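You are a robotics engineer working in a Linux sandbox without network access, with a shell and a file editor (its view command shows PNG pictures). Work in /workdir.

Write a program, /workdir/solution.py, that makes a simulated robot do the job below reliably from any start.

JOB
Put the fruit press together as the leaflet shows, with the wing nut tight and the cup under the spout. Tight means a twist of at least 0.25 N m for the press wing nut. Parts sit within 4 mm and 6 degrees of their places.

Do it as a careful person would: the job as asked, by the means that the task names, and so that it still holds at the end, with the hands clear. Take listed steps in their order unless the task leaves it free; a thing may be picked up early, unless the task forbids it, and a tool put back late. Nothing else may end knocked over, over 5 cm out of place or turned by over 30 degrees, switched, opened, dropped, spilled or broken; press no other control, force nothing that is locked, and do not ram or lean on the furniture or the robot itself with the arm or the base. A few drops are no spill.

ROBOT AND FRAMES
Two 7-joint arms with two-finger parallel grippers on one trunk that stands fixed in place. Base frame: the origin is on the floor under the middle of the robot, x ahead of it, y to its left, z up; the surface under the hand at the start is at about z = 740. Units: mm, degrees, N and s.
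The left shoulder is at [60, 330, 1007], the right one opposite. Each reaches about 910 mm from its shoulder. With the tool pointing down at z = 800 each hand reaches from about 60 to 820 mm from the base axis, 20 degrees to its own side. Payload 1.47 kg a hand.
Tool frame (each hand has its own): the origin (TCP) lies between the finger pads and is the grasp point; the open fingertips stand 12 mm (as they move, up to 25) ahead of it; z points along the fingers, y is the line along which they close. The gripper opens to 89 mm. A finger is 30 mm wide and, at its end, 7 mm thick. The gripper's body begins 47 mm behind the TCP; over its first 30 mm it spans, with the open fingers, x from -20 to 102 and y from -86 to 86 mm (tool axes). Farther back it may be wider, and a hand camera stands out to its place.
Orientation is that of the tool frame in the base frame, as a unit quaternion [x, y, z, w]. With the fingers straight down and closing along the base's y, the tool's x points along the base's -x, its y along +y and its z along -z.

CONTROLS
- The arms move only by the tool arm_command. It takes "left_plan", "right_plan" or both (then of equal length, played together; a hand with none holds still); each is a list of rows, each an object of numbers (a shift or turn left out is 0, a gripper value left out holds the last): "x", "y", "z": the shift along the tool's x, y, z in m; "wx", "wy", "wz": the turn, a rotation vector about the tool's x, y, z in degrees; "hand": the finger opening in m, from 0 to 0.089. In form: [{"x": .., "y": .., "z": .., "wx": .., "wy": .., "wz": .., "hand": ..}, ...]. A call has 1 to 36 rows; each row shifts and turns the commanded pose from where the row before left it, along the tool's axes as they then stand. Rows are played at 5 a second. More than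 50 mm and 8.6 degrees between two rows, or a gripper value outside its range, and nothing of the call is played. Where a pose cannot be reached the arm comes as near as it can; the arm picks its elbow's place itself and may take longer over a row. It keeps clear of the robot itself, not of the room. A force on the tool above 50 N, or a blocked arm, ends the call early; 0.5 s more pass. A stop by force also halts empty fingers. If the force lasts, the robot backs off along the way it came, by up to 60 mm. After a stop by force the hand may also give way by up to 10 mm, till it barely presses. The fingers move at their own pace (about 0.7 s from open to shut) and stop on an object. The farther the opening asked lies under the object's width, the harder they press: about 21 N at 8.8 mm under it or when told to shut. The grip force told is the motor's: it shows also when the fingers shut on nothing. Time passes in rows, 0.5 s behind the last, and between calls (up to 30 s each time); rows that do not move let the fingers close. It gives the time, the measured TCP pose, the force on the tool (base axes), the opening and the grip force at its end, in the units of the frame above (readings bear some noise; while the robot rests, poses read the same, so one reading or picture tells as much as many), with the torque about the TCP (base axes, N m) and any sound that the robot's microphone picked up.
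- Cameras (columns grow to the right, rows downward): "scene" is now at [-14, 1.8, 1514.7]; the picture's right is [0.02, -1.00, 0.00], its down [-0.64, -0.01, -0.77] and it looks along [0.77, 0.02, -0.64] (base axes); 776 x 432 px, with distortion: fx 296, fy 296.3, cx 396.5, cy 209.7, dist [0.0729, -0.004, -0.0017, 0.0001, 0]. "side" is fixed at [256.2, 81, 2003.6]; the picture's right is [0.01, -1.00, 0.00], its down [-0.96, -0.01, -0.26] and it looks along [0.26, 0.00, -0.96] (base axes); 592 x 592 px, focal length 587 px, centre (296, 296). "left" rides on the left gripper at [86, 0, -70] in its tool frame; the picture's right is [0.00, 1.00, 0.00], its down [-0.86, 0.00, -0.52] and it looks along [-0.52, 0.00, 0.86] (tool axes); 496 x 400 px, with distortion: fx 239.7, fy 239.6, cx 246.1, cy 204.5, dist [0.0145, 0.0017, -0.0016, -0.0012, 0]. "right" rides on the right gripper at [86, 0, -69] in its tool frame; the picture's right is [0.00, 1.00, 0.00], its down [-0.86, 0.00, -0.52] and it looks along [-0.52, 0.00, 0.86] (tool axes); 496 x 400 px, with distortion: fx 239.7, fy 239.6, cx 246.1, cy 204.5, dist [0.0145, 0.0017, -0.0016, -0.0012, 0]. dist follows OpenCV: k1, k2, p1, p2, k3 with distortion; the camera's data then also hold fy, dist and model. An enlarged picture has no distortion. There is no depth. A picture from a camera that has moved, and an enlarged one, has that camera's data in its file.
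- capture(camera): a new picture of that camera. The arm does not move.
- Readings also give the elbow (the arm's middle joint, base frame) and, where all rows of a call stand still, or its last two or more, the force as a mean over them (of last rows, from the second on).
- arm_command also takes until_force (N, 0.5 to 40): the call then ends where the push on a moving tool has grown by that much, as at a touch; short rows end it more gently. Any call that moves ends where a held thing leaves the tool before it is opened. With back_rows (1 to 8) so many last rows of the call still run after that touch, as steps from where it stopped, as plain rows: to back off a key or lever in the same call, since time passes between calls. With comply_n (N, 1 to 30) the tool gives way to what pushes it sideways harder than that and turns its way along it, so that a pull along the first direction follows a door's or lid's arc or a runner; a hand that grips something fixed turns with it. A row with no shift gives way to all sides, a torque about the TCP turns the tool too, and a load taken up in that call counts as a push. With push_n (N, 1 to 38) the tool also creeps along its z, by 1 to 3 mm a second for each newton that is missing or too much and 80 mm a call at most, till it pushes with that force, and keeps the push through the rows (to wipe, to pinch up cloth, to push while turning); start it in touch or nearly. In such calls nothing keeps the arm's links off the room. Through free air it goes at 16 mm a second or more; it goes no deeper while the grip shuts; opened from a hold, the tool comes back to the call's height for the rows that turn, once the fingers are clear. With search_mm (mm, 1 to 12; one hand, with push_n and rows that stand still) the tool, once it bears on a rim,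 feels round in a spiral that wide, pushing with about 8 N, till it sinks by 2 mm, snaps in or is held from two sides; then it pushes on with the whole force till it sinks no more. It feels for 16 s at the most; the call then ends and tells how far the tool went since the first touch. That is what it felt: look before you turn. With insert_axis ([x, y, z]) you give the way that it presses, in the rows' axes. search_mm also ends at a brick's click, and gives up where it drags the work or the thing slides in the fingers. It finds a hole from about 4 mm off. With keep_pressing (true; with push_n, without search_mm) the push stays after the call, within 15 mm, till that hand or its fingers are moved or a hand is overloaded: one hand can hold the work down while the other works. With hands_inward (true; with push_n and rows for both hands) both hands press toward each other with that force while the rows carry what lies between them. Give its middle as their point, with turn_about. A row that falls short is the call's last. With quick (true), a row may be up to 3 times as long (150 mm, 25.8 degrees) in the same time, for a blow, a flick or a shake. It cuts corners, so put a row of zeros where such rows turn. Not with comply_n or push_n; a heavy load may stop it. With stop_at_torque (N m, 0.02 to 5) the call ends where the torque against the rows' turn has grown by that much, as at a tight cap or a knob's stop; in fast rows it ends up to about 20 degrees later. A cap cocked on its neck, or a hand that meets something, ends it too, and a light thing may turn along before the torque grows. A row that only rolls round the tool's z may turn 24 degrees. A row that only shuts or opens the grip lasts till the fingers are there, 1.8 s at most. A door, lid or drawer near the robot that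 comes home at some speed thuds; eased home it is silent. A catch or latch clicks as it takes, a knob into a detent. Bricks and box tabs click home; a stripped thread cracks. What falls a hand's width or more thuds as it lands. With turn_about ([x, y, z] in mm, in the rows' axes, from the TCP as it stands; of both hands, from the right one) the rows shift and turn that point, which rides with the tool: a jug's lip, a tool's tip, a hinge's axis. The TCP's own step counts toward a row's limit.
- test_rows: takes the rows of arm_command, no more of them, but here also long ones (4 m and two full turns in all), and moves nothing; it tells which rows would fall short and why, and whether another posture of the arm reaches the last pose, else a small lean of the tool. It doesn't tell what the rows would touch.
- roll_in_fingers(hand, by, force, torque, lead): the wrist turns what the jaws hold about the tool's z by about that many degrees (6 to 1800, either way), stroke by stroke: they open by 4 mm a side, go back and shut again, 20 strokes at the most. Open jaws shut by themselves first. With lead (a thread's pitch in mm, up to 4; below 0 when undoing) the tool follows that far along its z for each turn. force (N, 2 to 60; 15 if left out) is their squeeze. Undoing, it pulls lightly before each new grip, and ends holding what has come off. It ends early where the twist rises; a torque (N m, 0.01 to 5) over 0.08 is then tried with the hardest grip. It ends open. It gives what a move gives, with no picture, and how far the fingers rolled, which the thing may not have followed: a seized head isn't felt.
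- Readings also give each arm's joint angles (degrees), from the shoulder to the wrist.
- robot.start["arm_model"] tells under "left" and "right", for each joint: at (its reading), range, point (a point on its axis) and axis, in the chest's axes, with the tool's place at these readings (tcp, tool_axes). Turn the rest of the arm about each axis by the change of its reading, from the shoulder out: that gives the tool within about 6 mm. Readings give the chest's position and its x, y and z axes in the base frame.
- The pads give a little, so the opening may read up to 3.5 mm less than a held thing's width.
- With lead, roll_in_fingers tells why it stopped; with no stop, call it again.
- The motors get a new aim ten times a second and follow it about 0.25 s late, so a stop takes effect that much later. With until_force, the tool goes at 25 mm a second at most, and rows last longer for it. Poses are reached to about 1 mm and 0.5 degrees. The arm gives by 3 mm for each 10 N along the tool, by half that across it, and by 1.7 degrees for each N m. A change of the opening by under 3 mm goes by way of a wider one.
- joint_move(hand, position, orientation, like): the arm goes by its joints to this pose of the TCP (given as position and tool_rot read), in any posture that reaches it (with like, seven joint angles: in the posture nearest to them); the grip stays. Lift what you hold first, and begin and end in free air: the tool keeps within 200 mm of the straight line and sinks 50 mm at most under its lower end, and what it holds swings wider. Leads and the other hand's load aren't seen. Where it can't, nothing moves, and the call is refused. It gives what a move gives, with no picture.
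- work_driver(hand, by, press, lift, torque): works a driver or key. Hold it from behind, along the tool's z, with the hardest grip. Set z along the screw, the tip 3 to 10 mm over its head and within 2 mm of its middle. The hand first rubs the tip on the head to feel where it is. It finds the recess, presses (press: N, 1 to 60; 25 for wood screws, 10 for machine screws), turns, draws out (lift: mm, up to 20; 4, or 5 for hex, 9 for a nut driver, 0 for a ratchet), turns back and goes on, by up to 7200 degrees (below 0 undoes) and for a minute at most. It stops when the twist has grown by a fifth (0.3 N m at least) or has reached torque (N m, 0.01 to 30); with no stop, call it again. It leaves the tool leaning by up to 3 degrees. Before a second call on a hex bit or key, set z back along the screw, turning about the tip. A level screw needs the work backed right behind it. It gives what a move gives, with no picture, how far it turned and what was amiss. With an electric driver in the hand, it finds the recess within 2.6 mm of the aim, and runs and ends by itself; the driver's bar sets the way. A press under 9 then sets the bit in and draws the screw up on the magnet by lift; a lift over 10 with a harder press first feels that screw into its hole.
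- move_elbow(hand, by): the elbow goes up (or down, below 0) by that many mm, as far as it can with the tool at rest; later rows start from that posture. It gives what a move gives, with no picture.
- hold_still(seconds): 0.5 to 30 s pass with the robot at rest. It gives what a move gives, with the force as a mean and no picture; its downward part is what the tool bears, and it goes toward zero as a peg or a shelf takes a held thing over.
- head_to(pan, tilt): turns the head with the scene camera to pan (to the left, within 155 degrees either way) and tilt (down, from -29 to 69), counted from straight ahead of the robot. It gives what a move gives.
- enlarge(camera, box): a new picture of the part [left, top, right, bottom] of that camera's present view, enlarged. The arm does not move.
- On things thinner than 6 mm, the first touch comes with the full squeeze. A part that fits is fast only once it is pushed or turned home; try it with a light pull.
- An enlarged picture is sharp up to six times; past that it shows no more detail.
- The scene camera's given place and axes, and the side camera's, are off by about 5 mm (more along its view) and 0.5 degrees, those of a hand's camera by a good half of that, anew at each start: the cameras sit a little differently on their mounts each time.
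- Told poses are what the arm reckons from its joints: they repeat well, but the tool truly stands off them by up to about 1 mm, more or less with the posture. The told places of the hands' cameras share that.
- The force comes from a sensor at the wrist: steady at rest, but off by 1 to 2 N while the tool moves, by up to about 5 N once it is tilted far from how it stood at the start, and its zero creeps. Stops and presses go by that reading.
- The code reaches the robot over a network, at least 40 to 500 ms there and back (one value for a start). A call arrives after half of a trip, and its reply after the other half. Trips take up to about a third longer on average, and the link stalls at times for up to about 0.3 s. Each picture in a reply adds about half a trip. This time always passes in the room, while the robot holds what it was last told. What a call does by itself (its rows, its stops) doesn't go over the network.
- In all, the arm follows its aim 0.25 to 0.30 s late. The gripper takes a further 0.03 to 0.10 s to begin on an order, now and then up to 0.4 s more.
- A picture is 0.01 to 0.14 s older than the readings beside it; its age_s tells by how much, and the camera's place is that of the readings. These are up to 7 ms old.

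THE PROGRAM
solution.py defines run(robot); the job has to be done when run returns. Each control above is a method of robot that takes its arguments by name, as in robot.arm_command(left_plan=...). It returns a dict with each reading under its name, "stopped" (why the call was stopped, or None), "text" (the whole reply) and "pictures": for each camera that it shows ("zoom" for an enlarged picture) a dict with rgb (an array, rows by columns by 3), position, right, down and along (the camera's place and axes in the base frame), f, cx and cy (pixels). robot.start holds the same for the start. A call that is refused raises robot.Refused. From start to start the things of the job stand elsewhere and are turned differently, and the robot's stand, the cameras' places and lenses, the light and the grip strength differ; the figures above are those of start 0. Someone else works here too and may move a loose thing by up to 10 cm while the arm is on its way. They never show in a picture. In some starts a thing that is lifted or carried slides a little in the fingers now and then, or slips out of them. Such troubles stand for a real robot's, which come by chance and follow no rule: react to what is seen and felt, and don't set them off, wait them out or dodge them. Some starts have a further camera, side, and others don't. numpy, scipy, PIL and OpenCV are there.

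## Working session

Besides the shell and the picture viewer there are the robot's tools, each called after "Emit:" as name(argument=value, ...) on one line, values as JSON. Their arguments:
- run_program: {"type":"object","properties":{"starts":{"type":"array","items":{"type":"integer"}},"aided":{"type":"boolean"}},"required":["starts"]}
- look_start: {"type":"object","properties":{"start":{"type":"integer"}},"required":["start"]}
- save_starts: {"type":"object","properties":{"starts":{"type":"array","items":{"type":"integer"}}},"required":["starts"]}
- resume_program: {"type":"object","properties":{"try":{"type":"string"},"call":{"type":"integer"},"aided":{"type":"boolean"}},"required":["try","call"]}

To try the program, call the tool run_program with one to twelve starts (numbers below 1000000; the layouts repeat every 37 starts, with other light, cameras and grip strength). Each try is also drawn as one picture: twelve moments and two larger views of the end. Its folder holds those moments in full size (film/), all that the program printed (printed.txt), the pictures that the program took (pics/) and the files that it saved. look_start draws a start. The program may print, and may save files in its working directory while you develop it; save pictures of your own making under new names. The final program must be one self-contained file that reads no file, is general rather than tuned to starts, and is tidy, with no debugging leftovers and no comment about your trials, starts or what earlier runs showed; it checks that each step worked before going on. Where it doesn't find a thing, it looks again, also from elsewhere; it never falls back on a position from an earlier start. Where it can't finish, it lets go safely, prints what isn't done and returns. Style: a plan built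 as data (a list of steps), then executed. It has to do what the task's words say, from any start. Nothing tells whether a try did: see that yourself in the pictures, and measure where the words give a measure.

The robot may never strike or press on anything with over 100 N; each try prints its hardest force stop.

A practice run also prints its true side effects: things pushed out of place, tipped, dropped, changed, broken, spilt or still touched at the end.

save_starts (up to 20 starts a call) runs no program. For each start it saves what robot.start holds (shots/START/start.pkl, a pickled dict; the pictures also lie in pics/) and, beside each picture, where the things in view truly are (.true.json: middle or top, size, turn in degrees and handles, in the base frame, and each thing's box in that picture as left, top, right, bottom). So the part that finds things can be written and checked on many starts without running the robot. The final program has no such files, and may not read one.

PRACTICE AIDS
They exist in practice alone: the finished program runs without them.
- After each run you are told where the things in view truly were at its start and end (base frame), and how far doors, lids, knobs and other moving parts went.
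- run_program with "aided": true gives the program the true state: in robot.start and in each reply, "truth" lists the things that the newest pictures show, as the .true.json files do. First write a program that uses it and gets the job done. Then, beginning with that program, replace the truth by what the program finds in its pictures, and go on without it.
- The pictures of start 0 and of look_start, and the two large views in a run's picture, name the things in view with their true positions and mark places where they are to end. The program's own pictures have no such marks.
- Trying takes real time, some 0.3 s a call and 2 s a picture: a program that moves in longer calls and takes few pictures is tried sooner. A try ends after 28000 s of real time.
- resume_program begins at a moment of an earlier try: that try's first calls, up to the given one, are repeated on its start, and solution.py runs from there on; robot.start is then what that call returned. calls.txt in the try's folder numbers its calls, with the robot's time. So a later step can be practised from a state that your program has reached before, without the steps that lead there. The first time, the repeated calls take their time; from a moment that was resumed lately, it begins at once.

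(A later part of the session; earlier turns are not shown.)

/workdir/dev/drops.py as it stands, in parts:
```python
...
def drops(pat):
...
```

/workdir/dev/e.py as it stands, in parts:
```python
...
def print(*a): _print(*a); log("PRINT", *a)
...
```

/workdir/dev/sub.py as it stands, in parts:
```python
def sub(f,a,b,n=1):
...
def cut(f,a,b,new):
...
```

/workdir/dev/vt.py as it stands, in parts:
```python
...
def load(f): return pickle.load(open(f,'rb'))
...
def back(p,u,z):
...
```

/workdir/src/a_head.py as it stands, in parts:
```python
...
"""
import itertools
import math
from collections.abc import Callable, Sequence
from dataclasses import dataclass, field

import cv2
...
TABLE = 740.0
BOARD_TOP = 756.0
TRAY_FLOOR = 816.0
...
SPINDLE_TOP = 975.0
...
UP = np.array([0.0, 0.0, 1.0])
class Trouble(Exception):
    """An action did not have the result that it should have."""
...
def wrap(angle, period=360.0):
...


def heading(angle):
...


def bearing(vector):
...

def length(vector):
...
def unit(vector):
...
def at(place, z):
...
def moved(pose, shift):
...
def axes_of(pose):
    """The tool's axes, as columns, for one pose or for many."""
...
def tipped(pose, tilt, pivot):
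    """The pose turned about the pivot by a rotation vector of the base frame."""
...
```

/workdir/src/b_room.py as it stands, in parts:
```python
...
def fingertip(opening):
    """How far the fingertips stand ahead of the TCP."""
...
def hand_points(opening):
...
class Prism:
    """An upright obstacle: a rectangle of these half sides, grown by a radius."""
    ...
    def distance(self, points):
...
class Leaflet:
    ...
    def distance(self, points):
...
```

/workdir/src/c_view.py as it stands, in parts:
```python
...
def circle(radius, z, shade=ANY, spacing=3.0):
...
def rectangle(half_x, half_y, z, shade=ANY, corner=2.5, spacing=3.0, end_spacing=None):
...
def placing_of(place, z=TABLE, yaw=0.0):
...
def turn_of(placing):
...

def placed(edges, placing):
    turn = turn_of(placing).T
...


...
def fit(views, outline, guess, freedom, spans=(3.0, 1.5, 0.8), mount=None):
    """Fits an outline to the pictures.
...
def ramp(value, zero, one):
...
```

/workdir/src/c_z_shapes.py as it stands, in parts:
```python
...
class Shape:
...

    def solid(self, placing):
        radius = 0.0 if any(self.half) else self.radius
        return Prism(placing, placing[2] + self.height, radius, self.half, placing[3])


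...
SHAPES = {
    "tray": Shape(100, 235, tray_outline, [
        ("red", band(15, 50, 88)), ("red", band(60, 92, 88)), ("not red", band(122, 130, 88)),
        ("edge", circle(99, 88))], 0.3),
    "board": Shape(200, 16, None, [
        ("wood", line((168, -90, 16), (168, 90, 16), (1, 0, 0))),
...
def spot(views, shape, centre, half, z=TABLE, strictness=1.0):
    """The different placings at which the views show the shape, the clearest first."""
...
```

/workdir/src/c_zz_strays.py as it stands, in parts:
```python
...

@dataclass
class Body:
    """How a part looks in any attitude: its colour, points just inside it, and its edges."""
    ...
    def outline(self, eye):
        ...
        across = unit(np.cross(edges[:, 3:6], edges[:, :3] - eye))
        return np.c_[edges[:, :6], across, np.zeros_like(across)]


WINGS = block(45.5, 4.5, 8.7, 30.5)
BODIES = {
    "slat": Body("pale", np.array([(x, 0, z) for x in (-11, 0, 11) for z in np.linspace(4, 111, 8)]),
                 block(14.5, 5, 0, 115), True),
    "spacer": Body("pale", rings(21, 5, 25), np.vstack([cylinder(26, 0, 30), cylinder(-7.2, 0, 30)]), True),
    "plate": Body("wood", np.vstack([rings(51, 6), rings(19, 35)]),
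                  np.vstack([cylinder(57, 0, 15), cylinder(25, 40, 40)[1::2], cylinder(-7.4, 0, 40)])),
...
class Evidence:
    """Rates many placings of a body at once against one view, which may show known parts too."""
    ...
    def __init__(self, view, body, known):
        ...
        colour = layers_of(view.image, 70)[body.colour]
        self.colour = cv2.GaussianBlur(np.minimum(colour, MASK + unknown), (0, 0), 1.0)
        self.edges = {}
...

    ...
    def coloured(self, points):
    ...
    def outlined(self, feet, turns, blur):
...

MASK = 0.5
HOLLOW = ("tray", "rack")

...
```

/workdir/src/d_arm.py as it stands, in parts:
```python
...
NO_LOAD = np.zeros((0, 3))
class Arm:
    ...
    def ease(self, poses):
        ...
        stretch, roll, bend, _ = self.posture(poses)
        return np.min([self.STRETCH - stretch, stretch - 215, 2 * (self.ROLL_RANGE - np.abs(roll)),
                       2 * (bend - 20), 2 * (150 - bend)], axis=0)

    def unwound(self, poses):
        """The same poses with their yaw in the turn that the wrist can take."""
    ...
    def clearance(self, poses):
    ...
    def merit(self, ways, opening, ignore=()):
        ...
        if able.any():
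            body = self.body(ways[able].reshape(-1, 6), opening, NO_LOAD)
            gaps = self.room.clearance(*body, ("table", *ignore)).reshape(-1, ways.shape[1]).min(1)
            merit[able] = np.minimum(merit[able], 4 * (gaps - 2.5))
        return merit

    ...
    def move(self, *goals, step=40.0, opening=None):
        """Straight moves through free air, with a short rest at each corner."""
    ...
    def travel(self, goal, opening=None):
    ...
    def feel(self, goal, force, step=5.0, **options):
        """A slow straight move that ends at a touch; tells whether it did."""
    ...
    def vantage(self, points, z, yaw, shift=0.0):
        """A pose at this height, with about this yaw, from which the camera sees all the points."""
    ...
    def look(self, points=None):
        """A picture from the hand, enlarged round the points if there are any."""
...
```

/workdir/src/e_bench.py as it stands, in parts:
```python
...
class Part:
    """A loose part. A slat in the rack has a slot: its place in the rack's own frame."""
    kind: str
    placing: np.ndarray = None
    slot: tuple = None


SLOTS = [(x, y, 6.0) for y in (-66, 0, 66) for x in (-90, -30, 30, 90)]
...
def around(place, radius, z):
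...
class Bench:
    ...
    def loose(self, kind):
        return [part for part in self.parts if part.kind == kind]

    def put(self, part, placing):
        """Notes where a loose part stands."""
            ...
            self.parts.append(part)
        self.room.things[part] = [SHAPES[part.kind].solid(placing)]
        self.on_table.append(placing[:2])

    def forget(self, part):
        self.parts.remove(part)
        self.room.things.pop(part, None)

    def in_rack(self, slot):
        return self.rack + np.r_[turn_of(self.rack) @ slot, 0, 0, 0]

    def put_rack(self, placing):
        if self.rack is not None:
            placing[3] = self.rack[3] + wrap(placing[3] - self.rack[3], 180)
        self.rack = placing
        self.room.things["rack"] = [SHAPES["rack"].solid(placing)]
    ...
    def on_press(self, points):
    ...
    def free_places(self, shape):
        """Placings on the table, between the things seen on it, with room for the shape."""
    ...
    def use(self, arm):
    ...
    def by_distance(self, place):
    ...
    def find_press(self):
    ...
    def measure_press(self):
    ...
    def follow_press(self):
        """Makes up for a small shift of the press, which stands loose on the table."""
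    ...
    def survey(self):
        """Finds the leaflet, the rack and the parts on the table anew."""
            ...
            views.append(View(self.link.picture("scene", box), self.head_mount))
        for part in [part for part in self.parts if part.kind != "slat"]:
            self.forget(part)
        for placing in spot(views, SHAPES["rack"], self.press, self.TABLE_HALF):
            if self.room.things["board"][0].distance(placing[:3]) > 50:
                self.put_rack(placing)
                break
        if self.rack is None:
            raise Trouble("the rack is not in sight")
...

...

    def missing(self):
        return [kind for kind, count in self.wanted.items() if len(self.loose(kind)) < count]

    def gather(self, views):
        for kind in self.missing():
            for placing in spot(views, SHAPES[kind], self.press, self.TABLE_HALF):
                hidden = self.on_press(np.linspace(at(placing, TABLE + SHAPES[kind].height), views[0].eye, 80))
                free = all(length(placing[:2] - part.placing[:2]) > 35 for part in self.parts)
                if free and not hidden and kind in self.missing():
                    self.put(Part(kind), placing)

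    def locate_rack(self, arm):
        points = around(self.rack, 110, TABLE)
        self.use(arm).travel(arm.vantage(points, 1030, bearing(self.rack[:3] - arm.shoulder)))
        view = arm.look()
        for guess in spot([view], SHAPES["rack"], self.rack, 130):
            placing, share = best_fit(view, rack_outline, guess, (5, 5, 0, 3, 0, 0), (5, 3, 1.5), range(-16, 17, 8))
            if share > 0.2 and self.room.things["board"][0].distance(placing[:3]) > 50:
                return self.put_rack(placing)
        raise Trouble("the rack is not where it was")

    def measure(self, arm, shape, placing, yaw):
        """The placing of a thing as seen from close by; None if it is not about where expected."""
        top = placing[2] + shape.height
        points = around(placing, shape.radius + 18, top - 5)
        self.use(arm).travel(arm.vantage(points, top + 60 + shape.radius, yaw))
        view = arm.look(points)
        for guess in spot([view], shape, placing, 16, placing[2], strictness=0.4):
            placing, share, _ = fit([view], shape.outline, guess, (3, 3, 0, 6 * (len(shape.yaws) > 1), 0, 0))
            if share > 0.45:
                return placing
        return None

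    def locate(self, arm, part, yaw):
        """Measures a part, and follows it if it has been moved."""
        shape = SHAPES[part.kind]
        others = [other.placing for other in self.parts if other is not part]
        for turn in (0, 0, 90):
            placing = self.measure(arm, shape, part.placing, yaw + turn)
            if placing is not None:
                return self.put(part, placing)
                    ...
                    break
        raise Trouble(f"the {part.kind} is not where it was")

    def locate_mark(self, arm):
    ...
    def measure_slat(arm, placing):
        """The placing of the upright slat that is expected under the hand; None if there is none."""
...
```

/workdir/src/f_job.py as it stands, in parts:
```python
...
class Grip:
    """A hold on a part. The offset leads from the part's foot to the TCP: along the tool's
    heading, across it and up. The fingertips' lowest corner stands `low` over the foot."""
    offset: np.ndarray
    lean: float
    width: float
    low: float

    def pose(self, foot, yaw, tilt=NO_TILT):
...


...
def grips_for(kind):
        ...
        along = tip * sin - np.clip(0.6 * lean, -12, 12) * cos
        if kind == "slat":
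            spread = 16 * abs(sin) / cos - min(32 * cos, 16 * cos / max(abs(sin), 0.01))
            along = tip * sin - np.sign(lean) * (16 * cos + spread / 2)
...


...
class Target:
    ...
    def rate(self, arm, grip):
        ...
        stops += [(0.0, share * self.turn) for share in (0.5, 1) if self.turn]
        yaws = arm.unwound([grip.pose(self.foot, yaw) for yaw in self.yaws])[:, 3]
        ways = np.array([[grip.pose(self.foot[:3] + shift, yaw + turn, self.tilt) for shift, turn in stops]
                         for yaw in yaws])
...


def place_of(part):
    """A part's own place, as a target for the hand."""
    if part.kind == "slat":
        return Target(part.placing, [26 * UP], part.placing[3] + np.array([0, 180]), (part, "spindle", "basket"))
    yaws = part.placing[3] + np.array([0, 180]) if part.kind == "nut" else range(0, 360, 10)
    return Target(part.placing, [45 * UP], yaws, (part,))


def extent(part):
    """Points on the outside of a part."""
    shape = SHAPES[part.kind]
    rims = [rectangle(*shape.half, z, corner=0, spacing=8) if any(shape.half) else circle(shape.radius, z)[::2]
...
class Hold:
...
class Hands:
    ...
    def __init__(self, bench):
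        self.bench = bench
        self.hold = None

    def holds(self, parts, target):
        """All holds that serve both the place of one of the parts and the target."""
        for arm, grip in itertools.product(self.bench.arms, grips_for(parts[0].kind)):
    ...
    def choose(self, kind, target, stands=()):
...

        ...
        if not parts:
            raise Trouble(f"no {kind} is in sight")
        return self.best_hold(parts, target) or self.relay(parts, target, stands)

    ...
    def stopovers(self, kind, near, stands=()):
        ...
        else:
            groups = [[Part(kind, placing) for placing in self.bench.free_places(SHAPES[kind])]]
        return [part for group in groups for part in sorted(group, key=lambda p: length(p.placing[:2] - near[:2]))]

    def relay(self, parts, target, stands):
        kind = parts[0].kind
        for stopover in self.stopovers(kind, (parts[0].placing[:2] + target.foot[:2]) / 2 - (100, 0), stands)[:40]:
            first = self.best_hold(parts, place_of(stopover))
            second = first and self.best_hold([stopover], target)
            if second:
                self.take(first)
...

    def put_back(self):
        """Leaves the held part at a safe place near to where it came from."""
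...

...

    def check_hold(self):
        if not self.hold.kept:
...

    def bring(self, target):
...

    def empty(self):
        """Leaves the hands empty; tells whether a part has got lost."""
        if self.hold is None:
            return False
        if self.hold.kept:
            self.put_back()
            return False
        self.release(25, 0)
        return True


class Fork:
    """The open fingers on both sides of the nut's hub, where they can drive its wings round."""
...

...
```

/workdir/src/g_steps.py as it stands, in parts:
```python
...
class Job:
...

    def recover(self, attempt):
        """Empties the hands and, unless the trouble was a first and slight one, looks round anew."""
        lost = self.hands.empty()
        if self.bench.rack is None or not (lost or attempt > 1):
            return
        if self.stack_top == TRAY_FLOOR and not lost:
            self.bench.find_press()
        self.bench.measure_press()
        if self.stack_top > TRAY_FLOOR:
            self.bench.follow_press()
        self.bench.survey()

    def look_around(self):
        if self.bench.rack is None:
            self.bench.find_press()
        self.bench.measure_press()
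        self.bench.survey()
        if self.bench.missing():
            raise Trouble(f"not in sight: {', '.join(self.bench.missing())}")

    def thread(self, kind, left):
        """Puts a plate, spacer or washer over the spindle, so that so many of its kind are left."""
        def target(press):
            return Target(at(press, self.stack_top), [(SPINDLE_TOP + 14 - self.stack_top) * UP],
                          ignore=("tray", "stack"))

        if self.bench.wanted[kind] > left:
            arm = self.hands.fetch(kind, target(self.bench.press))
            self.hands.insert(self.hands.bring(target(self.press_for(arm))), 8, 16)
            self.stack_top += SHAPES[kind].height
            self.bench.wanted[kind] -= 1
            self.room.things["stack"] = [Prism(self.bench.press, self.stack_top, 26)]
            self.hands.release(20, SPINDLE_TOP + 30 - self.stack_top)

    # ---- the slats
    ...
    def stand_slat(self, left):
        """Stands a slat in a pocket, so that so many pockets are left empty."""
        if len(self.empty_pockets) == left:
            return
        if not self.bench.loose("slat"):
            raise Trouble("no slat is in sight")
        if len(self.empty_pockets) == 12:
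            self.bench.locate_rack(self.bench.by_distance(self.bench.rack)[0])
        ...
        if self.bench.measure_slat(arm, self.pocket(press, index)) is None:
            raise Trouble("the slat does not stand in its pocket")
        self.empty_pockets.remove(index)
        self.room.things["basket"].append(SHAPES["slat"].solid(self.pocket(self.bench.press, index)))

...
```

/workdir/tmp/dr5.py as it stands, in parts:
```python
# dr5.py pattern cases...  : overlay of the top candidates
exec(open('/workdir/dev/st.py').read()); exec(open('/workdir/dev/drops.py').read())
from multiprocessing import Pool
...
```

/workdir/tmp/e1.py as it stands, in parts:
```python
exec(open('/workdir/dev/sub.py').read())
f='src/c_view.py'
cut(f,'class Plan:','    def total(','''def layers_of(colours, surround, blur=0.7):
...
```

View /workdir/tmp/s.png

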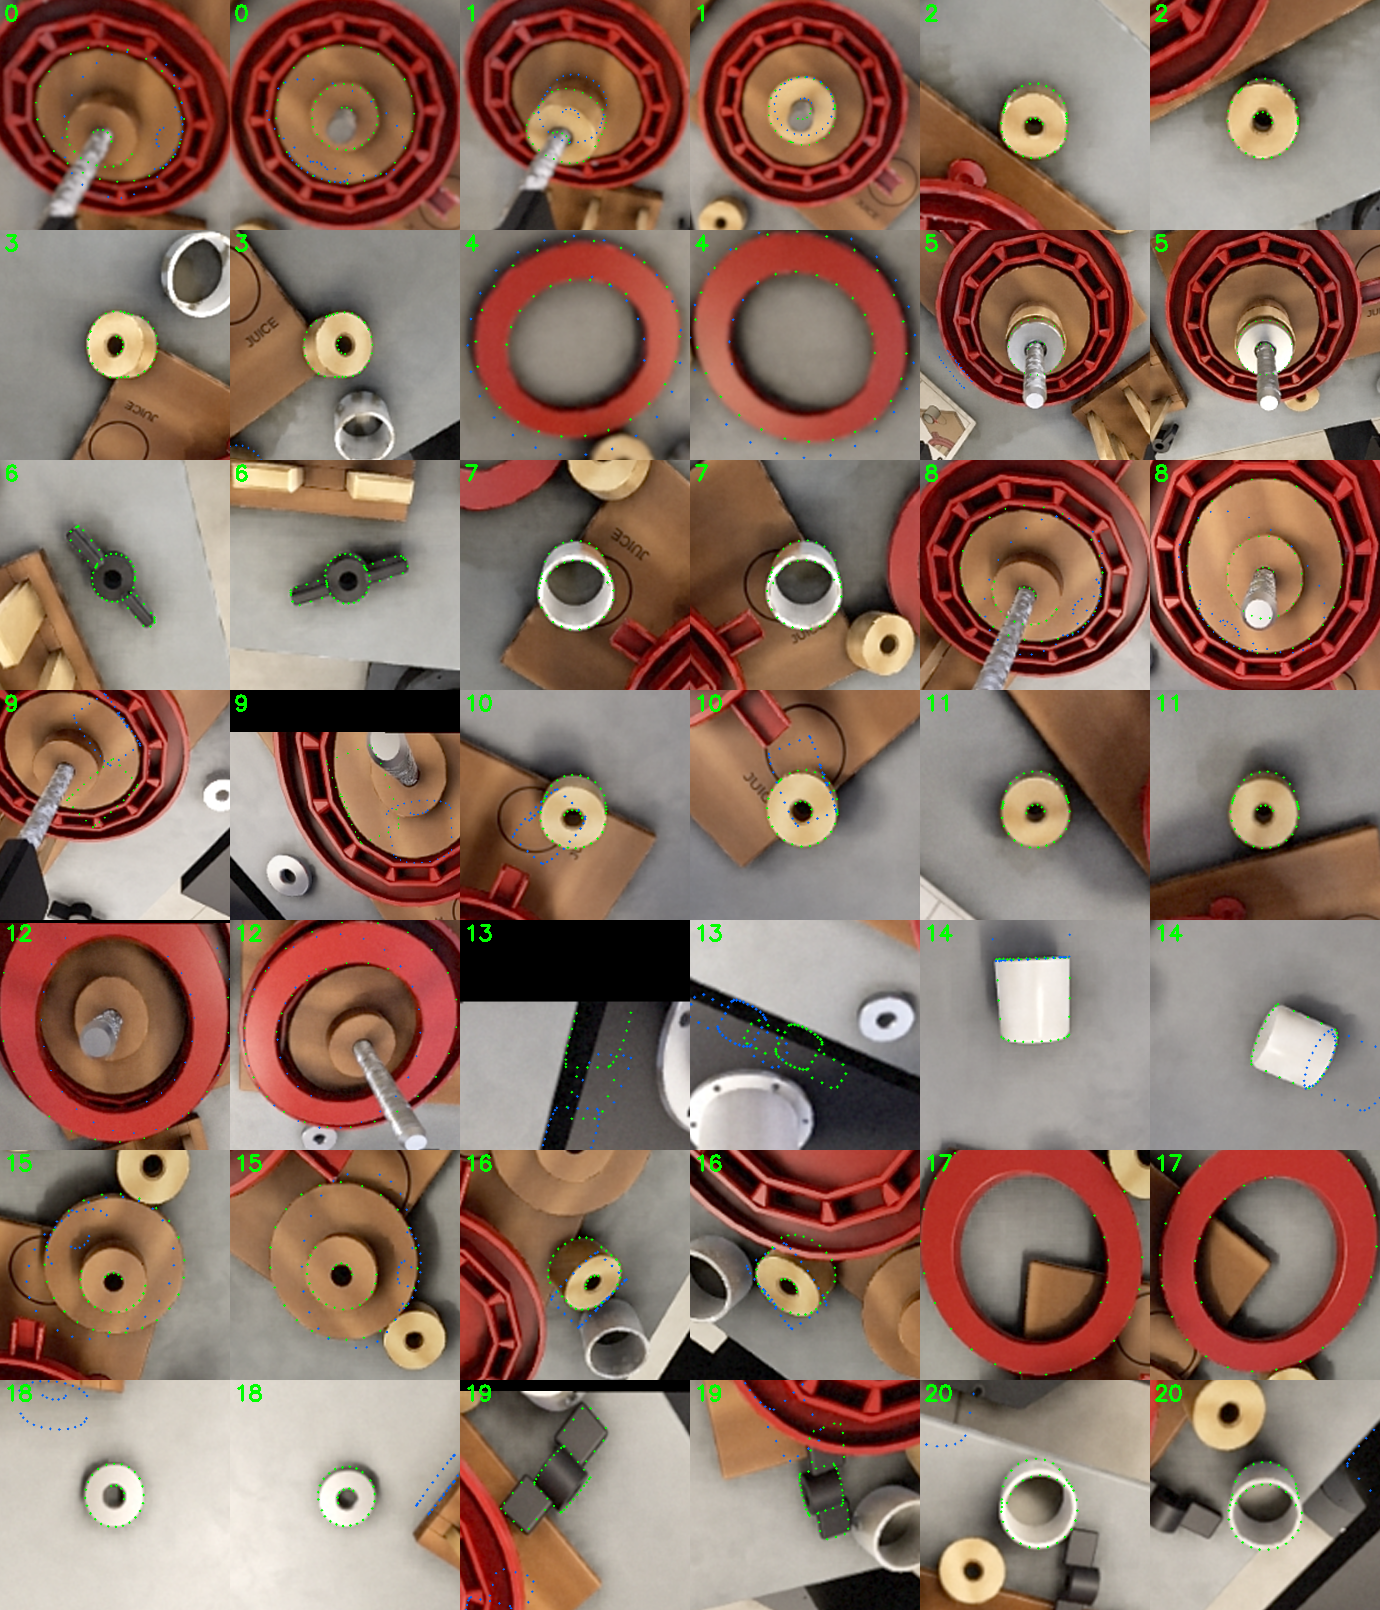

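```bash
cd /workdir && cp -r src tmp/src_023 && python3 - <<'E'
import sys; sys.path.insert(0,'dev')
from sub import *
F='src/c_zz_strays.py'
cut(F,'MASK = 0.5\n',None,'''class Search:
    """Looks in several views for a part that lies in any attitude.

    Random guesses that have the part's colour in all views are improved step by step.
    """
    HOLLOW = ("tray", "rack")

    def __init__(self, views, body, room, known):
        self.body, self.room, self.middle = body, room, body.inside.mean(0)
        self.evidence = [Evidence(view, body, known) for view in views]
        self.random = np.random.default_rng(0)

    def gaps(self, points, ignore=()):
        gaps = self.room.clearance(points.reshape(-1, 1, 3), np.zeros(1), ("unseen", *ignore))
        return gaps.reshape(points.shape[:-1])

    def rate(self, guesses, blur=None):
        """Rates guesses (middle and quaternion) by colour, free room, support and, with blur, edges."""
        turns = Rotation.from_quat(guesses[:, 3:]).as_matrix()
        feet = guesses[:, :3] - turns @ self.middle
        points = feet[:, None] + self.body.inside @ turns.transpose(0, 2, 1)
        free = self.gaps(points, self.HOLLOW)
        afloat = np.min([free, *(self.room.things[name][0].distance(points) for name in self.HOLLOW)], axis=(0, 2))
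        scores = np.mean([each.coloured(points) for each in self.evidence], axis=(0, 2))
        scores *= (free > 0.5).mean(1) ** 2 * ramp(afloat, 30, 8)
        if blur is not None:
            scores *= np.mean([each.outlined(feet, turns, blur) for each in self.evidence], axis=0)
        return scores

    def scatter(self, near, reach=170.0, count=60000):
        seeds = at(near, TABLE) + self.random.uniform((-reach, -reach, 4), (reach, reach, 240), (8 * count, 3))
        seeds = seeds[np.mean([each.coloured(seeds) for each in self.evidence], axis=0) > 0.6]
        seeds = np.vstack([seeds[(self.gaps(seeds, self.HOLLOW) > 0.5) & (self.gaps(seeds) < 30)], at(near, TABLE)])
        angles = np.c_[self.random.uniform(0, 360, count), 90 * self.random.integers(0, 2, (count, 2))]
        turns = Rotation.from_euler("ZYX", self.random.normal(angles, 8), degrees=True)
        anchors = turns.apply(self.random.choice(self.body.inside, count) - self.middle)
        guesses = np.c_[self.random.choice(seeds, count) - anchors, turns.as_quat()]
        return guesses[np.argsort(-self.rate(guesses))[:count // 4]]

    def improve(self, guesses, blur, shift, rounds):
        scores, tries = self.rate(guesses, blur), 8
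        swing = 60 / self.body.inside.std(0)[[2, 2, 0]].clip(20)
        for _ in range(rounds):
            trials = np.repeat(guesses, tries, axis=0)
            nudges = self.random.normal(0, shift * self.random.uniform(0.2, 1.2, (len(trials), 1)), (len(trials), 6))
            turns = Rotation.from_quat(trials[:, 3:]) * Rotation.from_rotvec(swing * nudges[:, 3:], degrees=True)
            trials = np.c_[trials[:, :3] + nudges[:, :3] * (0.7, 0.7, 1.2), turns.as_quat()]
            rated = self.rate(trials, blur)
            best = tries * np.arange(len(guesses)) + rated.reshape(-1, tries).argmax(1)
            guesses = np.where((rated[best] > scores)[:, None], trials[best], guesses)
            scores = np.maximum(rated[best], scores)
        return guesses

    def distinct(self, guesses, blur, count, cell=15.0, crowd=6):
        """The best guesses, with only a few from each neighbourhood."""
        kept = guesses[:0]
        for guess in guesses[np.argsort(-self.rate(guesses, blur))]:
            if len(kept) < count and (length(kept[:, :3] - guess[:3]) < cell).sum() < crowd:
                kept = np.vstack([kept, guess])
        return kept

    def placings(self, near):
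        """The likely placings near this place, the best first."""
        guesses = self.scatter(near)
        for blur, count, shift, rounds in zip(Evidence.BLURS, (500, 150, 40), (4.0, 2.0, 0.8), (14, 25, 40)):
            guesses = self.improve(self.distinct(guesses, blur, count), blur, shift, rounds)
        guesses = self.distinct(guesses, blur, 3, 25, 1)
        turns = Rotation.from_quat(guesses[:, 3:])
        placings = np.c_[guesses[:, :3] - turns.apply(self.middle), turns.as_euler("ZYX", degrees=True)]
        return placings[self.rate(guesses, blur) > 0.25]
''')
sub(F,'MASK + unknown','0.5 + unknown')
sub(F,'''        return np.c_[edges[:, :6], across, np.zeros_like(across)]
''','''        return np.c_[edges[:, :6], across, np.zeros_like(across)]

    def attitudes(self, placing):
        """The placings that look like this one, the most upright first."""
        turn = Rotation.from_matrix(turn_of(placing) * [1, -1, -1])
        top = placing[:3] + turn_of(placing) @ UP * self.edges[:, 2].max()
        placings = [placing, np.r_[top, turn.as_euler("ZYX", degrees=True)]][:1 + self.reversible]
        return sorted(placings, key=lambda each: length(upright(each)[1]))
''')

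F='src/c_view.py'
sub(F,'''def placed(edges, placing):''','''def upright(placing):
    """The placing set upright, and the rotation vector that tilts it back."""
    turn = turn_of(placing)
    tilt = unit(np.cross(UP, turn[:, 2])) * math.degrees(math.acos(np.clip(turn[2, 2], -1, 1)))
    yaw = bearing(Rotation.from_rotvec(-tilt, degrees=True).apply(turn[:, 0]))
    return placing_of(placing, placing[2], placing[3] + wrap(yaw - placing[3])), tilt


def placed(edges, placing):''')

F='src/c_z_shapes.py'
sub(F,'''    def solid(self, placing):
''','''    def extent(self, placing):
        """Points on the thing's outside."""
        rims = [rectangle(*self.half, z, corner=0, spacing=8) if any(self.half) else circle(self.radius, z)[::2]
                for z in np.linspace(0, self.height, 2 + int(self.height // 50))]
        return placed(np.vstack(rims), placing)[:, :3]

    def solid(self, placing):
        if np.any(placing[4:]):
            points = self.extent(placing)
            middle, sides, yaw = cv2.minAreaRect(points[:, :2].astype(np.float32))
            return Prism(middle, points[:, 2].max(), half=np.divide(sides, 2), yaw=yaw)
''')

F='src/a_head.py'
sub(F,'import itertools\n','import contextlib\nimport itertools\n')

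F='src/d_arm.py'
sub(F,'''        return np.min([self.STRETCH - stretch, stretch - 215, 2 * (self.ROLL_RANGE - np.abs(roll)),
                       2 * (bend - 20), 2 * (150 - bend)], axis=0)
''','''        slope = np.degrees(np.arccos(np.clip(-axes_of(poses)[:, 2, 2], -1, 1)))
        return np.min([self.STRETCH - stretch, stretch - 215, 2 * (self.ROLL_RANGE - np.abs(roll)),
                       2 * (bend - 20), 2 * (150 - bend), 2 * (68 - slope)], axis=0)
''')
sub(F,'''            body = self.body(ways[able].reshape(-1, 6), opening, NO_LOAD)
            gaps = self.room.clearance(*body, ("table", *ignore)).reshape(-1, ways.shape[1]).min(1)
            merit[able] = np.minimum(merit[able], 4 * (gaps - 2.5))
''','''            points, radii = self.body(ways[able].reshape(-1, 6), opening, NO_LOAD)
            gaps = self.room.clearance(points, radii, ("table", *ignore))
            gaps[(points[..., 2] - radii).min(1) < TABLE + 1] = 0
            merit[able] = np.minimum(merit[able], 4 * (gaps.reshape(-1, ways.shape[1]).min(1) - 2.5))
''')

F='src/e_bench.py'
sub(F,'''    """A loose part. A slat in the rack has a slot: its place in the rack's own frame."""
    kind: str
    placing: np.ndarray = None
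    slot: tuple = None
''','''    """A loose part. A slat in the rack has a slot: its place in the rack's own frame. A stray is
    a part that is not standing where it should."""
    kind: str
    placing: np.ndarray = None
    slot: tuple = None
    stray: bool = False
''')
sub(F,'''        return [part for part in self.parts if part.kind == kind]
''','''        return [part for part in self.parts if part.kind == kind and not part.stray]

    def strays(self):
        return [part for part in self.parts if part.stray]
''')
sub(F,'''        self.room.things[part] = [SHAPES[part.kind].solid(placing)]
        self.on_table.append(placing[:2])

    def forget(self, part):
        self.parts.remove(part)
        self.room.things.pop(part, None)
''','''        self.room.things[part] = [SHAPES[part.kind].solid(placing)]
        if not part.stray:
            self.on_table.append(placing[:2])

    def forget(self, part):
        self.parts.remove(part)
        self.room.things.pop(part, None)

    def lose(self, part):
        """Notes that a part is no longer at its placing, but likely near it."""
        if part in self.parts:
            self.forget(part)
        self.parts.append(Part(part.kind, part.placing, stray=True))
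''')
sub(F,'''        for part in [part for part in self.parts if part.kind != "slat"]:
            self.forget(part)
        for placing in spot(views, SHAPES["rack"], self.press, self.TABLE_HALF):
            if self.room.things["board"][0].distance(placing[:3]) > 50:
                self.put_rack(placing)
                break
''','''        for part in [part for kind in self.wanted for part in self.loose(kind) if part.placing[2] == TABLE]:
            self.forget(part)
        for placing in spot(views, SHAPES["rack"], self.press, self.TABLE_HALF):
            if self.room.things["board"][0].distance(placing[:3]) > 50:
                if self.rack is None or length((placing - self.rack)[:2]) > 20:
                    self.put_rack(placing)
                break
''')
cut(F,'    def missing(self):','    def locate_rack','''    def missing(self):
        found = [part.kind for part in self.parts if part in self.room.things]
        return [kind for kind, count in self.wanted.items() if found.count(kind) < count]

    def gather(self, views):
        for kind in self.missing():
            for placing in spot(views, SHAPES[kind], self.press, self.TABLE_HALF):
                hidden = self.on_press(np.linspace(at(placing, TABLE + SHAPES[kind].height), views[0].eye, 80))
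                free = all(length(placing[:2] - part.placing[:2]) > 35
                           for part in self.parts if part in self.room.things)
                if free and not hidden and kind in self.missing():
                    self.put(Part(kind), placing)
        for part in self.strays():
            if len(self.loose(part.kind)) == self.wanted.get(part.kind):
                self.forget(part)

    def look_round(self, points, enlarged):
        """Pictures of the points from three sides."""
        arm, views = self.by_distance(points.mean(0))[0], []
        outward = bearing(points.mean(0) - arm.shoulder)
        for turn in (-115, 0, 115):
            self.use(arm).travel(arm.vantage(points, max(1020, points[:, 2].max() + 70), outward + turn), 89)
            views.append(arm.look(points if enlarged else None))
        return views

    def pale_things(self):
        """Points round each of the slats and spacers whose places are known."""
        things = [SHAPES[kind].extent(part.placing) for kind in ("slat", "spacer") for part in self.loose(kind)]
        things += [SHAPES["slat"].extent(solid.place) for solid in self.room.things["basket"] if any(solid.half)]
        return things + [np.vstack([around(solid.place, solid.radius, z) for z in (TRAY_FLOOR + 40, solid.top)])
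                         for solid in self.room.things["stack"]]

    def find_stray(self, part):
        """Looks for a stray where it was last, and round about; tells whether it is found."""
        body = BODIES[part.kind]
        self.room.things.pop(part, None)
        for offset in (np.zeros(3), *(230 * heading(np.arange(0, 360, 60)))):
            place = part.placing[:3] + offset
            with contextlib.suppress(Trouble):
                views = self.look_round(around(place, 75, BOARD_TOP), False)
                for guess in Search(views, body, self.room, self.pale_things()).placings(place):
                    points = SHAPES[part.kind].extent(guess)
                    views = self.look_round(points + 15 * unit(points - points.mean(0)), True)
                    placing, share = body.fit(views, guess)
                    if share > 0.4:
                        self.put(part, body.attitudes(placing)[0])
                        return True
        return False

''')
sub(F,'''        raise Trouble(f"the {part.kind} is not where it was")
''','''        self.lose(part)
        raise Trouble(f"the {part.kind} is not where it was")
''')
sub('src/c_zz_strays.py','''    def attitudes(self''','''    def fit(self, views, guess):
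        """The placing that suits the views best, and the share of the edges found there."""
        def outline(eye):
            return placed(self.outline(eye @ turn_of(attitude) + middle) - np.r_[middle, np.zeros(9)], attitude)

        middle, attitude = self.inside.mean(0), guess * [0, 0, 0, 1, 1, 1]
        start = np.r_[guess[:3] + turn_of(guess) @ middle, 0, 0, 0]
        found, share, _ = max((fit(views, outline, start, (3, 3, 4, 4, 4, 4), spans)
                               for spans in ((3, 1.5, 0.8), (6, 4, 2, 1))), key=lambda result: result[1])
        turn = Rotation.from_matrix(turn_of(found) @ turn_of(guess))
        return np.r_[found[:3] - turn.apply(middle), turn.as_euler("ZYX", degrees=True)], share

    def attitudes(self''')

F='src/f_job.py'
sub(F,'''    heading, across it and up. The fingertips' lowest corner stands `low` over the foot."""
    offset: np.ndarray
    lean: float
    width: float
    low: float
''','''    heading, across it and up. The fingertips' lowest corner stands `low` over the foot. The skew
    leads from the part's heading to the tool's."""
    offset: np.ndarray
    lean: float
    width: float
    low: float
    skew: float = 0.0
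''')
sub(F,'''@dataclass
class Target:''','''def side_grips(width, depth):
    """Holds on a lying slat by a corner of the fingertips, which reaches so far past its middle."""
    tip, grips = fingertip(width), []
    for lean, height in itertools.product((28, -28, 40, -40, 52, -52), (102, 80, 58)):
        cos, sin, _ = heading(lean)
        offset = [tip * sin + np.sign(lean) * (16 * cos - depth), 0, height + tip * cos - 16 * abs(sin)]
        grips.append(Grip(np.array(offset), lean, width, height - 32 * abs(sin), 0 if width == 10 else 90))
    return grips


@dataclass
class Target:''')
sub(F,'''        yaws = arm.unwound([grip.pose(self.foot, yaw) for yaw in self.yaws])[:, 3]
''','''        yaws = np.add(self.yaws, grip.skew)
        poses = np.array([grip.pose(self.foot, yaw, self.tilt) for yaw in yaws])
        yaws += (arm.unwound(poses) - poses)[:, 3]
''')
cut(F,'def place_of(part):','@dataclass\nclass Hold','''def place_of(part):
    """A part's own place, as a target for the hand."""
    foot, tilt = upright(part.placing)
    way_out = turn_of(part.placing) @ UP if length(tilt) < 35 else UP
    yaws = foot[3] + np.array([0, 180]) if part.kind in ("slat", "nut") else range(0, 360, 10)
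    if part.kind == "slat":
        return Target(foot, [26 * way_out], yaws, (part,) if part.stray else (part, "spindle", "basket"), tilt)
    return Target(foot, [45 * way_out], yaws, (part,), tilt)


''')
sub(F,'''        self.hold = None

    def holds(''','''        self.hold = None
        self.blocked = []

    def holds(''')
sub(F,'raise Trouble(f"no {kind} is in sight")','raise Trouble(f"no {kind} is at hand")')
cut(F,'        if kind == "slat":\n            empty = set(SLOTS)','    def relay(','''        groups = [[Part(kind, placing) for placing in self.bench.free_places(SHAPES[kind])]]
        if kind == "slat":
            groups = [[Part(kind, self.bench.in_rack(slot), slot) for slot in SLOTS],
                      [Part(kind, placing) for placing in stands], *groups]
        taken = self.blocked + [part.placing for part in self.bench.loose("slat")]
        return [part for group in groups for part in sorted(group, key=lambda p: length(p.placing[:2] - near[:2]))
                if all(length((part.placing - other)[:2]) > 20 for other in taken)]

''')
cut(F,'    def put_back(self):','    def check_hold','''    def berth(self, hold):
        """The nearest stopover that this hold can bring its part to, if there is any."""
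        return next((stopover for stopover in self.stopovers(hold.part.kind, hold.part.placing)[:40]
                     if place_of(stopover).rate(hold.arm, hold.grip)[0] > 0), None)

    def put_back(self):
        """Leaves the held part at a safe place near to where it came from."""
        stopover = self.berth(self.hold)
        if stopover is None:
            raise Trouble(f"there is no room to leave the {self.hold.part.kind}")
        self.set_down(stopover)

    def stray_holds(self, part):
        """The holds that can take a stray up, the firmest first."""
        tiers = [grips_for(part.kind)]
        if part.kind == "slat":
            tiers += [side_grips(*size) for size in ((10, 11), (29, 9), (29, 3.3), (29, 0.5))]
        for grips, part.placing in itertools.product(tiers, BODIES[part.kind].attitudes(part.placing)):
            holds = [Hold(arm, part, grip, place_of(part).rate(arm, grip)[0])
                     for arm, grip in itertools.product(self.bench.arms, grips)]
            yield from sorted((hold for hold in holds if hold.worth > 0),
                              key=lambda hold: 0.2 * abs(hold.grip.lean) - hold.worth)

    def rescue(self, part):
        """Stands a stray up at a free place, unless no hand can get at it as yet."""
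        for hold in self.stray_holds(part):
            if self.berth(hold):
                if part.kind == "slat":
                    self.bench.locate_rack(self.bench.by_distance(self.bench.rack)[0])
                self.take(hold)
                return self.put_back()

    def set_down(self, stopover):
        seat, grip, slat = self.bring(place_of(stopover)), self.hold.grip, stopover.kind == "slat"
        self.blocked.append(stopover.placing)
        self.insert(seat, 3, 12 if slat else 30)
        self.blocked.pop()
        foot = stopover.placing[:3] + at(self.hold.arm.aim - seat, 0)
        self.bench.put(stopover, np.r_[foot, seat[3] - grip.skew, 0, 0])
        self.release(9 if slat else 20, SHAPES[stopover.kind].height - grip.low + 12)

    def approach(self, hold):
        """Takes the open hand to just over the part; gives the pose in which to grip it."""
        arm, part, grip = self.bench.use(hold.arm), hold.part, hold.grip
        if part.kind != "slat" and not part.stray:
            self.bench.locate(arm, part, place_of(part).rate(arm, grip)[1])
        source = place_of(part)
        merit, yaw = source.rate(arm, grip)
        if merit <= 0:
            raise Trouble(f"the {part.kind} has moved out of the hand's reach")
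        goal, way_out = grip.pose(source.foot, yaw, source.tilt), unit(source.shifts[-1])
        hand = goal[:3] + hand_points(grip.width) @ axes_of(goal).T
        rise = (SHAPES[part.kind].extent(part.placing) @ way_out).max() - (hand @ way_out).min() + 9
        arm.travel(moved(goal, rise * way_out), min(grip.width + 24, 89))
        if part.stray:
            return goal
        if part.kind == "slat":
            yaw += self.sight_slat(arm, part)
        elif length(self.bench.offset(arm, part.kind, part.placing)) > 3:
            raise Trouble(f"the {part.kind} has been moved")
        return grip.pose(part.placing, yaw)

    def take(self, hold):
        goal = self.approach(hold)
        arm, part, grip, source = hold.arm, hold.part, hold.grip, place_of(hold.part)
        gate, opening = arm.aim.copy(), arm.opening
        if arm.feel(goal, 4):
            if length((arm.pose - goal)[:3]) > 3:
                arm.move(gate)
                raise Trouble(f"the fingers met something on their way to the {part.kind}")
            arm.move(moved(arm.pose, 3 * UP))
        arm.grip(0)
        if not hold.kept:
            self.bench.lose(part)
            arm.grip(opening)
            arm.move(gate)
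            raise Trouble(f"the fingers missed the {part.kind}")
        pose = tipped(arm.pose, -source.tilt, source.foot[:3])
        offset = pose[:3] - source.foot[:3]
        hold.grip = replace(grip, offset=np.array([offset @ heading(pose[3]), grip.offset[1], offset[2]]), lean=pose[4])
        arm.load = (SHAPES[part.kind].extent(part.placing) - arm.pose[:3]) @ axes_of(arm.pose)
        self.hold = hold
        self.bench.forget(part)
        arm.move(moved(goal, source.shifts[-1]))
        self.check_hold()

    def sight_slat(self, arm, slat):
        """Corrects a slat's placing by a look from just above; gives the change of its yaw."""
        expected, placing = slat.placing, self.bench.measure_slat(arm, slat.placing)
        if placing is None:
            self.bench.locate_rack(arm)
            if length((slat.placing - expected)[:2]) < 5:
                self.bench.lose(slat)
            raise Trouble("the slat is not where it was")
        if slat.slot is not None:
            self.bench.put_rack(moved(self.bench.rack, at(placing - self.bench.in_rack(slat.slot), 0)))
        slat.placing = np.r_[placing[:3] + turn_of(placing) @ (105 * UP) - 105 * UP, placing[3], 0, 0]
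        return placing[3] - expected[3]

''')
cut(F,'    def empty(self):','class Fork:','''    def empty(self):
        """Leaves the hands empty: what they still hold is put back, what they have lost is noted."""
        if self.hold is None:
            return
        self.hold.arm.grip(0)
        if self.hold.kept:
            return self.put_back()
        self.bench.lose(Part(self.hold.part.kind, self.hold.arm.pose))
        self.release(9, 30)


''')
sub('src/a_head.py','import dataclass, field\n','import dataclass, field, replace\n')

F='src/g_steps.py'
cut(F,'    def recover(self','    def look_around','''    def recover(self, attempt):
        """Empties the hands and retrieves strays. After repeated trouble, it looks round anew."""
        self.hands.empty()
        if self.bench.rack is None or not (self.bench.strays() or attempt > 1):
            return
        if self.stack_top == TRAY_FLOOR and not self.bench.strays():
            self.bench.find_press()
        self.bench.measure_press()
        if self.stack_top > TRAY_FLOOR:
            self.bench.follow_press()
        for part in self.bench.strays():
            if self.bench.find_stray(part):
                self.retrieve(part)
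        if attempt > 1 or self.bench.missing():
            self.bench.survey()

    def retrieve(self, part):
        """Leaves a stray that has fallen into its own place there, and makes any other usable."""
        foot, tilt = upright(part.placing)
        pockets = [index for index in self.empty_pockets if length((foot - self.pocket(self.bench.press, index))[:3]) < 5]
        on_stack = length(foot[:3] - at(self.bench.press, self.stack_top)) < 7
        if part.kind == "slat" and pockets and length(tilt) < 6:
            self.bench.forget(part)
            self.note_slat(pockets[0])
        elif part.kind in ("plate", "spacer", "washer") and on_stack:
            self.bench.forget(part)
            self.note_threaded(part.kind)
        elif part.kind != "slat" and length(tilt) < 3.5:
            self.bench.forget(part)
            self.bench.put(Part(part.kind), foot)
        else:
            self.hands.rescue(part)

''')
sub(F,'''            self.hands.insert(self.hands.bring(target(self.press_for(arm))), 8, 16)
            self.stack_top += SHAPES[kind].height
            self.bench.wanted[kind] -= 1
            self.room.things["stack"] = [Prism(self.bench.press, self.stack_top, 26)]
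            self.hands.release(20, SPINDLE_TOP + 30 - self.stack_top)
''','''            self.hands.insert(self.hands.bring(target(self.press_for(arm))), 8, 20)
            self.note_threaded(kind)
            self.hands.release(20, SPINDLE_TOP + 30 - self.stack_top)

    def note_threaded(self, kind):
        self.stack_top += SHAPES[kind].height
        self.bench.wanted[kind] -= 1
        self.room.things["stack"] = [Prism(self.bench.press, self.stack_top, 26)]
''')
sub(F,'''        if len(self.empty_pockets) == left:
            return
        if not self.bench.loose("slat"):
            raise Trouble("no slat is in sight")
''','''        if len(self.empty_pockets) <= left:
            return
        if not self.bench.loose("slat"):
            raise Trouble("no slat is at hand")
''')
sub(F,'''            raise Trouble("the slat does not stand in its pocket")
        self.empty_pockets.remove(index)
''','''            self.bench.lose(Part("slat", self.pocket(press, index)))
            raise Trouble("the slat does not stand in its pocket")
        self.note_slat(index)

    def note_slat(self, index):
        self.empty_pockets.remove(index)
''')
E
cat > tmp/dr6.py <<'E'
# plan rescue for the offline cases
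exec(open('/workdir/dev/st.py').read()); exec(open('/workdir/dev/drops.py').read())
from multiprocessing import Pool
import time
D=list(drops(sys.argv[1])); CF='tmp/found_%s.pkl'%sys.argv[1][5:8]
def find(k):
    d=D[k]; b=d['job'].bench; body=BODIES[d['kind']]
    S=Search(d['views'],body,b.room,b.pale_things()).placings(d['pose'])
    if d['kind']=='slat' and d['truth']:
        c=np.array(d['truth'][-1]['centre']); S=sorted(S,key=lambda p:length(p[:3]+turn_of(p)@(57.5*UP)-c))
    return [body.fit(d['views'],p) for p in S[:1]]
def plan(k):
    d=D[k]; b=d['job'].bench; H=d['job'].hands; H.blocked=[]
    for p in b.parts: p.stray=False
    if not R[k]: return
    p,sh=R[k][0]; part=Part(d['kind'],stray=True); b.put(part,BODIES[d['kind']].attitudes(p)[0]); t=time.time(); msg='NO HOLD'; n=0
    for h in H.stray_holds(part):
        s=H.berth(h); n+=1; msg='NO BERTH %d'%n
        if s: msg='%s lean %d w %d low %.0f along %.0f worth %.0f -> %s'%(h.arm.side,h.grip.lean,h.grip.width,h.grip.low,h.grip.offset[0],h.worth,s.slot or s.placing[:2].round()); break
    e=SHAPES[d['kind']].extent(p)
    print(k,d['kind'],'sh %.2f tilt %.0f z %.0f..%.0f r %.0f'%(sh,length(upright(part.placing)[1]),e[:,2].min(),e[:,2].max(),length((e.mean(0)-b.press[:3])[:2])),'%.0fs'%(time.time()-t),msg,flush=True)
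if os.path.exists(CF): R=pickle.load(open(CF,'rb'))
else:
    with Pool(2) as P: R=P.map(find,range(len(D)))
    pickle.dump(R,open(CF,'wb'))
with Pool(2) as P: P.map(plan,range(len(D)))
E
python3 tmp/dr6.py 'runs/024*' | sort -n; python3 tmp/dr6.py 'runs/025*' | sort -n
```

```text
0 slat sh 0.61 tilt 1 z 761..876 r 189 0s right lean 20 w 10 low 99 along 6 worth 34 -> (30, 66, 6.0)
1 slat sh 0.54 tilt 1 z 831..947 r 80 0s right lean 0 w 10 low 99 along 0 worth 35 -> (-30, 66, 6.0)
2 slat sh 0.83 tilt 91 z 739..760 r 140 1s NO HOLD
3 slat sh 0.60 tilt 0 z 739..855 r 138 0s left lean 40 w 10 low 99 along 7 worth 33 -> (-90, 66, 6.0)
4 slat sh 0.67 tilt 90 z 741..771 r 192 1s NO HOLD
5 slat sh 0.60 tilt 1 z 815..930 r 70 0s left lean 0 w 10 low 99 along 0 worth 30 -> (-90, 0, 6.0)
6 slat sh 0.61 tilt 1 z 739..854 r 147 0s left lean 0 w 10 low 99 along 0 worth 35 -> (-90, 0, 6.0)
7 slat sh 0.51 tilt 1 z 864..979 r 70 0s left lean 0 w 10 low 99 along 0 worth 35 -> (-90, 0, 6.0)
8 slat sh 0.59 tilt 82 z 756..785 r 154 0s left lean -52 w 29 low 33 along -26 worth 5 -> (90, 0, 6.0)
9 slat sh 0.45 tilt 11 z 747..862 r 252 0s left lean -12 w 10 low 99 along -4 worth 35 -> (-30, 66, 6.0)
10 slat sh 0.61 tilt 0 z 835..950 r 79 0s left lean 20 w 10 low 99 along 6 worth 35 -> (-90, 66, 6.0)
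11 slat sh 0.59 tilt 1 z 816..931 r 70 0s right lean 0 w 10 low 99 along 0 worth 33 -> (-90, 0, 6.0)
12 slat sh 0.47 tilt 2 z 830..946 r 71 0s left lean 20 w 10 low 99 along 6 worth 35 -> (-90, 0, 6.0)
13 slat sh 0.54 tilt 90 z 738..757 r 211 1s NO HOLD
14 slat sh 0.36 tilt 52 z 817..913 r 77 0s left lean 52 w 29 low 55 along 21 worth 2 -> (-90, -66, 6.0)
15 slat sh 0.66 tilt 110 z 739..790 r 173 1s NO HOLD
16 slat sh 0.61 tilt 94 z 742..776 r 129 1s NO HOLD
17 slat sh 0.64 tilt 98 z 740..772 r 137 1s NO HOLD
18 slat sh 0.49 tilt 0 z 745..860 r 255 0s left lean 0 w 10 low 99 along 0 worth 35 -> (-30, 66, 6.0)
19 slat sh 0.54 tilt 13 z 745..864 r 248 0s left lean 0 w 10 low 99 along 0 worth 35 -> (-30, 66, 6.0)
20 slat sh 0.82 tilt 90 z 762..776 r 315 1s left lean 28 w 29 low 43 along 23 worth 3 -> (30, 66, 6.0)
21 slat sh 0.51 tilt 0 z 815..930 r 70 0s left lean 20 w 10 low 99 along 6 worth 35 -> (-90, 66, 6.0)
22 slat sh 0.46 tilt 102 z 735..770 r 189 0s NO HOLD
23 slat sh 0.34 tilt 59 z 736..807 r 197 0s left lean 52 w 29 low 77 along 21 worth 35 -> (90, 66, 6.0)
24 slat sh 0.83 tilt 90 z 762..774 r 263 1s NO HOLD
25 slat sh 0.78 tilt 82 z 738..772 r 244 0s left lean 52 w 29 low 77 along 21 worth 35 -> (90, 66, 6.0)
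0 plate sh 0.52 tilt 178 z 790..835 r 2 0s NO HOLD
1 spacer sh 0.59 tilt 3 z 855..889 r 0 0s left lean 40 w 52 low 4 along 5 worth 35 -> [431. 226.]
2 spacer sh 0.72 tilt 0 z 738..769 r 142 0s right lean 0 w 52 low 4 along 0 worth 35 -> [431. 226.]
3 spacer sh 0.66 tilt 29 z 739..790 r 213 0s left lean -12 w 52 low 4 along 2 worth 35 -> [471. -94.]
4 hoop sh 0.57 tilt 1 z 739..756 r 311 1s left lean 0 w 27 low 2 along 0 worth 35 -> [ 471. -334.]
5 washer sh 0.57 tilt 5 z 884..900 r 1 0s left lean 32 w 45 low 2 along 2 worth 34 -> [431. 186.]
6 nut sh 0.45 tilt 2 z 739..775 r 250 0s NO HOLD
7 cup sh 0.75 tilt 0 z 756..809 r 167 0s left lean 0 w 54 low 27 along 0 worth 35 -> [631. -94.]
8 plate sh 0.58 tilt 1 z 815..857 r 2 0s left lean 40 w 50 low 17 along 5 worth 5 -> [228. 442.]
10 spacer sh 0.79 tilt 1 z 753..784 r 176 0s right lean 0 w 52 low 4 along 0 worth 24 -> [348.  42.]
11 spacer sh 0.59 tilt 0 z 740..770 r 172 0s left lean 20 w 52 low 4 along -4 worth 35 -> [548.  82.]
12 hoop sh 0.67 tilt 1 z 834..851 r 11 0s left lean -12 w 27 low 2 along 2 worth 10 -> [308.   0.]
14 cup sh 0.76 tilt 90 z 739..793 r 337 0s right lean 40 w 54 low 27 along 5 worth 35 -> [468.  40.]
15 plate sh 0.65 tilt 1 z 755..796 r 172 0s left lean 0 w 50 low 17 along 0 worth 35 -> [ 281. -161.]
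16 spacer sh 0.68 tilt 156 z 739..788 r 134 0s NO HOLD
17 hoop sh 0.68 tilt 7 z 740..776 r 205 1s right lean 0 w 27 low 2 along 0 worth 35 -> [ 521. -281.]
18 washer sh 0.56 tilt 4 z 735..750 r 434 0s left lean -12 w 45 low 2 along 2 worth 35 -> [361. 559.]
19 nut sh 0.48 tilt 86 z 710..803 r 134 0s NO HOLD
20 cup sh 0.72 tilt 0 z 742..794 r 189 0s left lean -12 w 54 low 27 along 2 worth 35 -> [277.  -1.]
```

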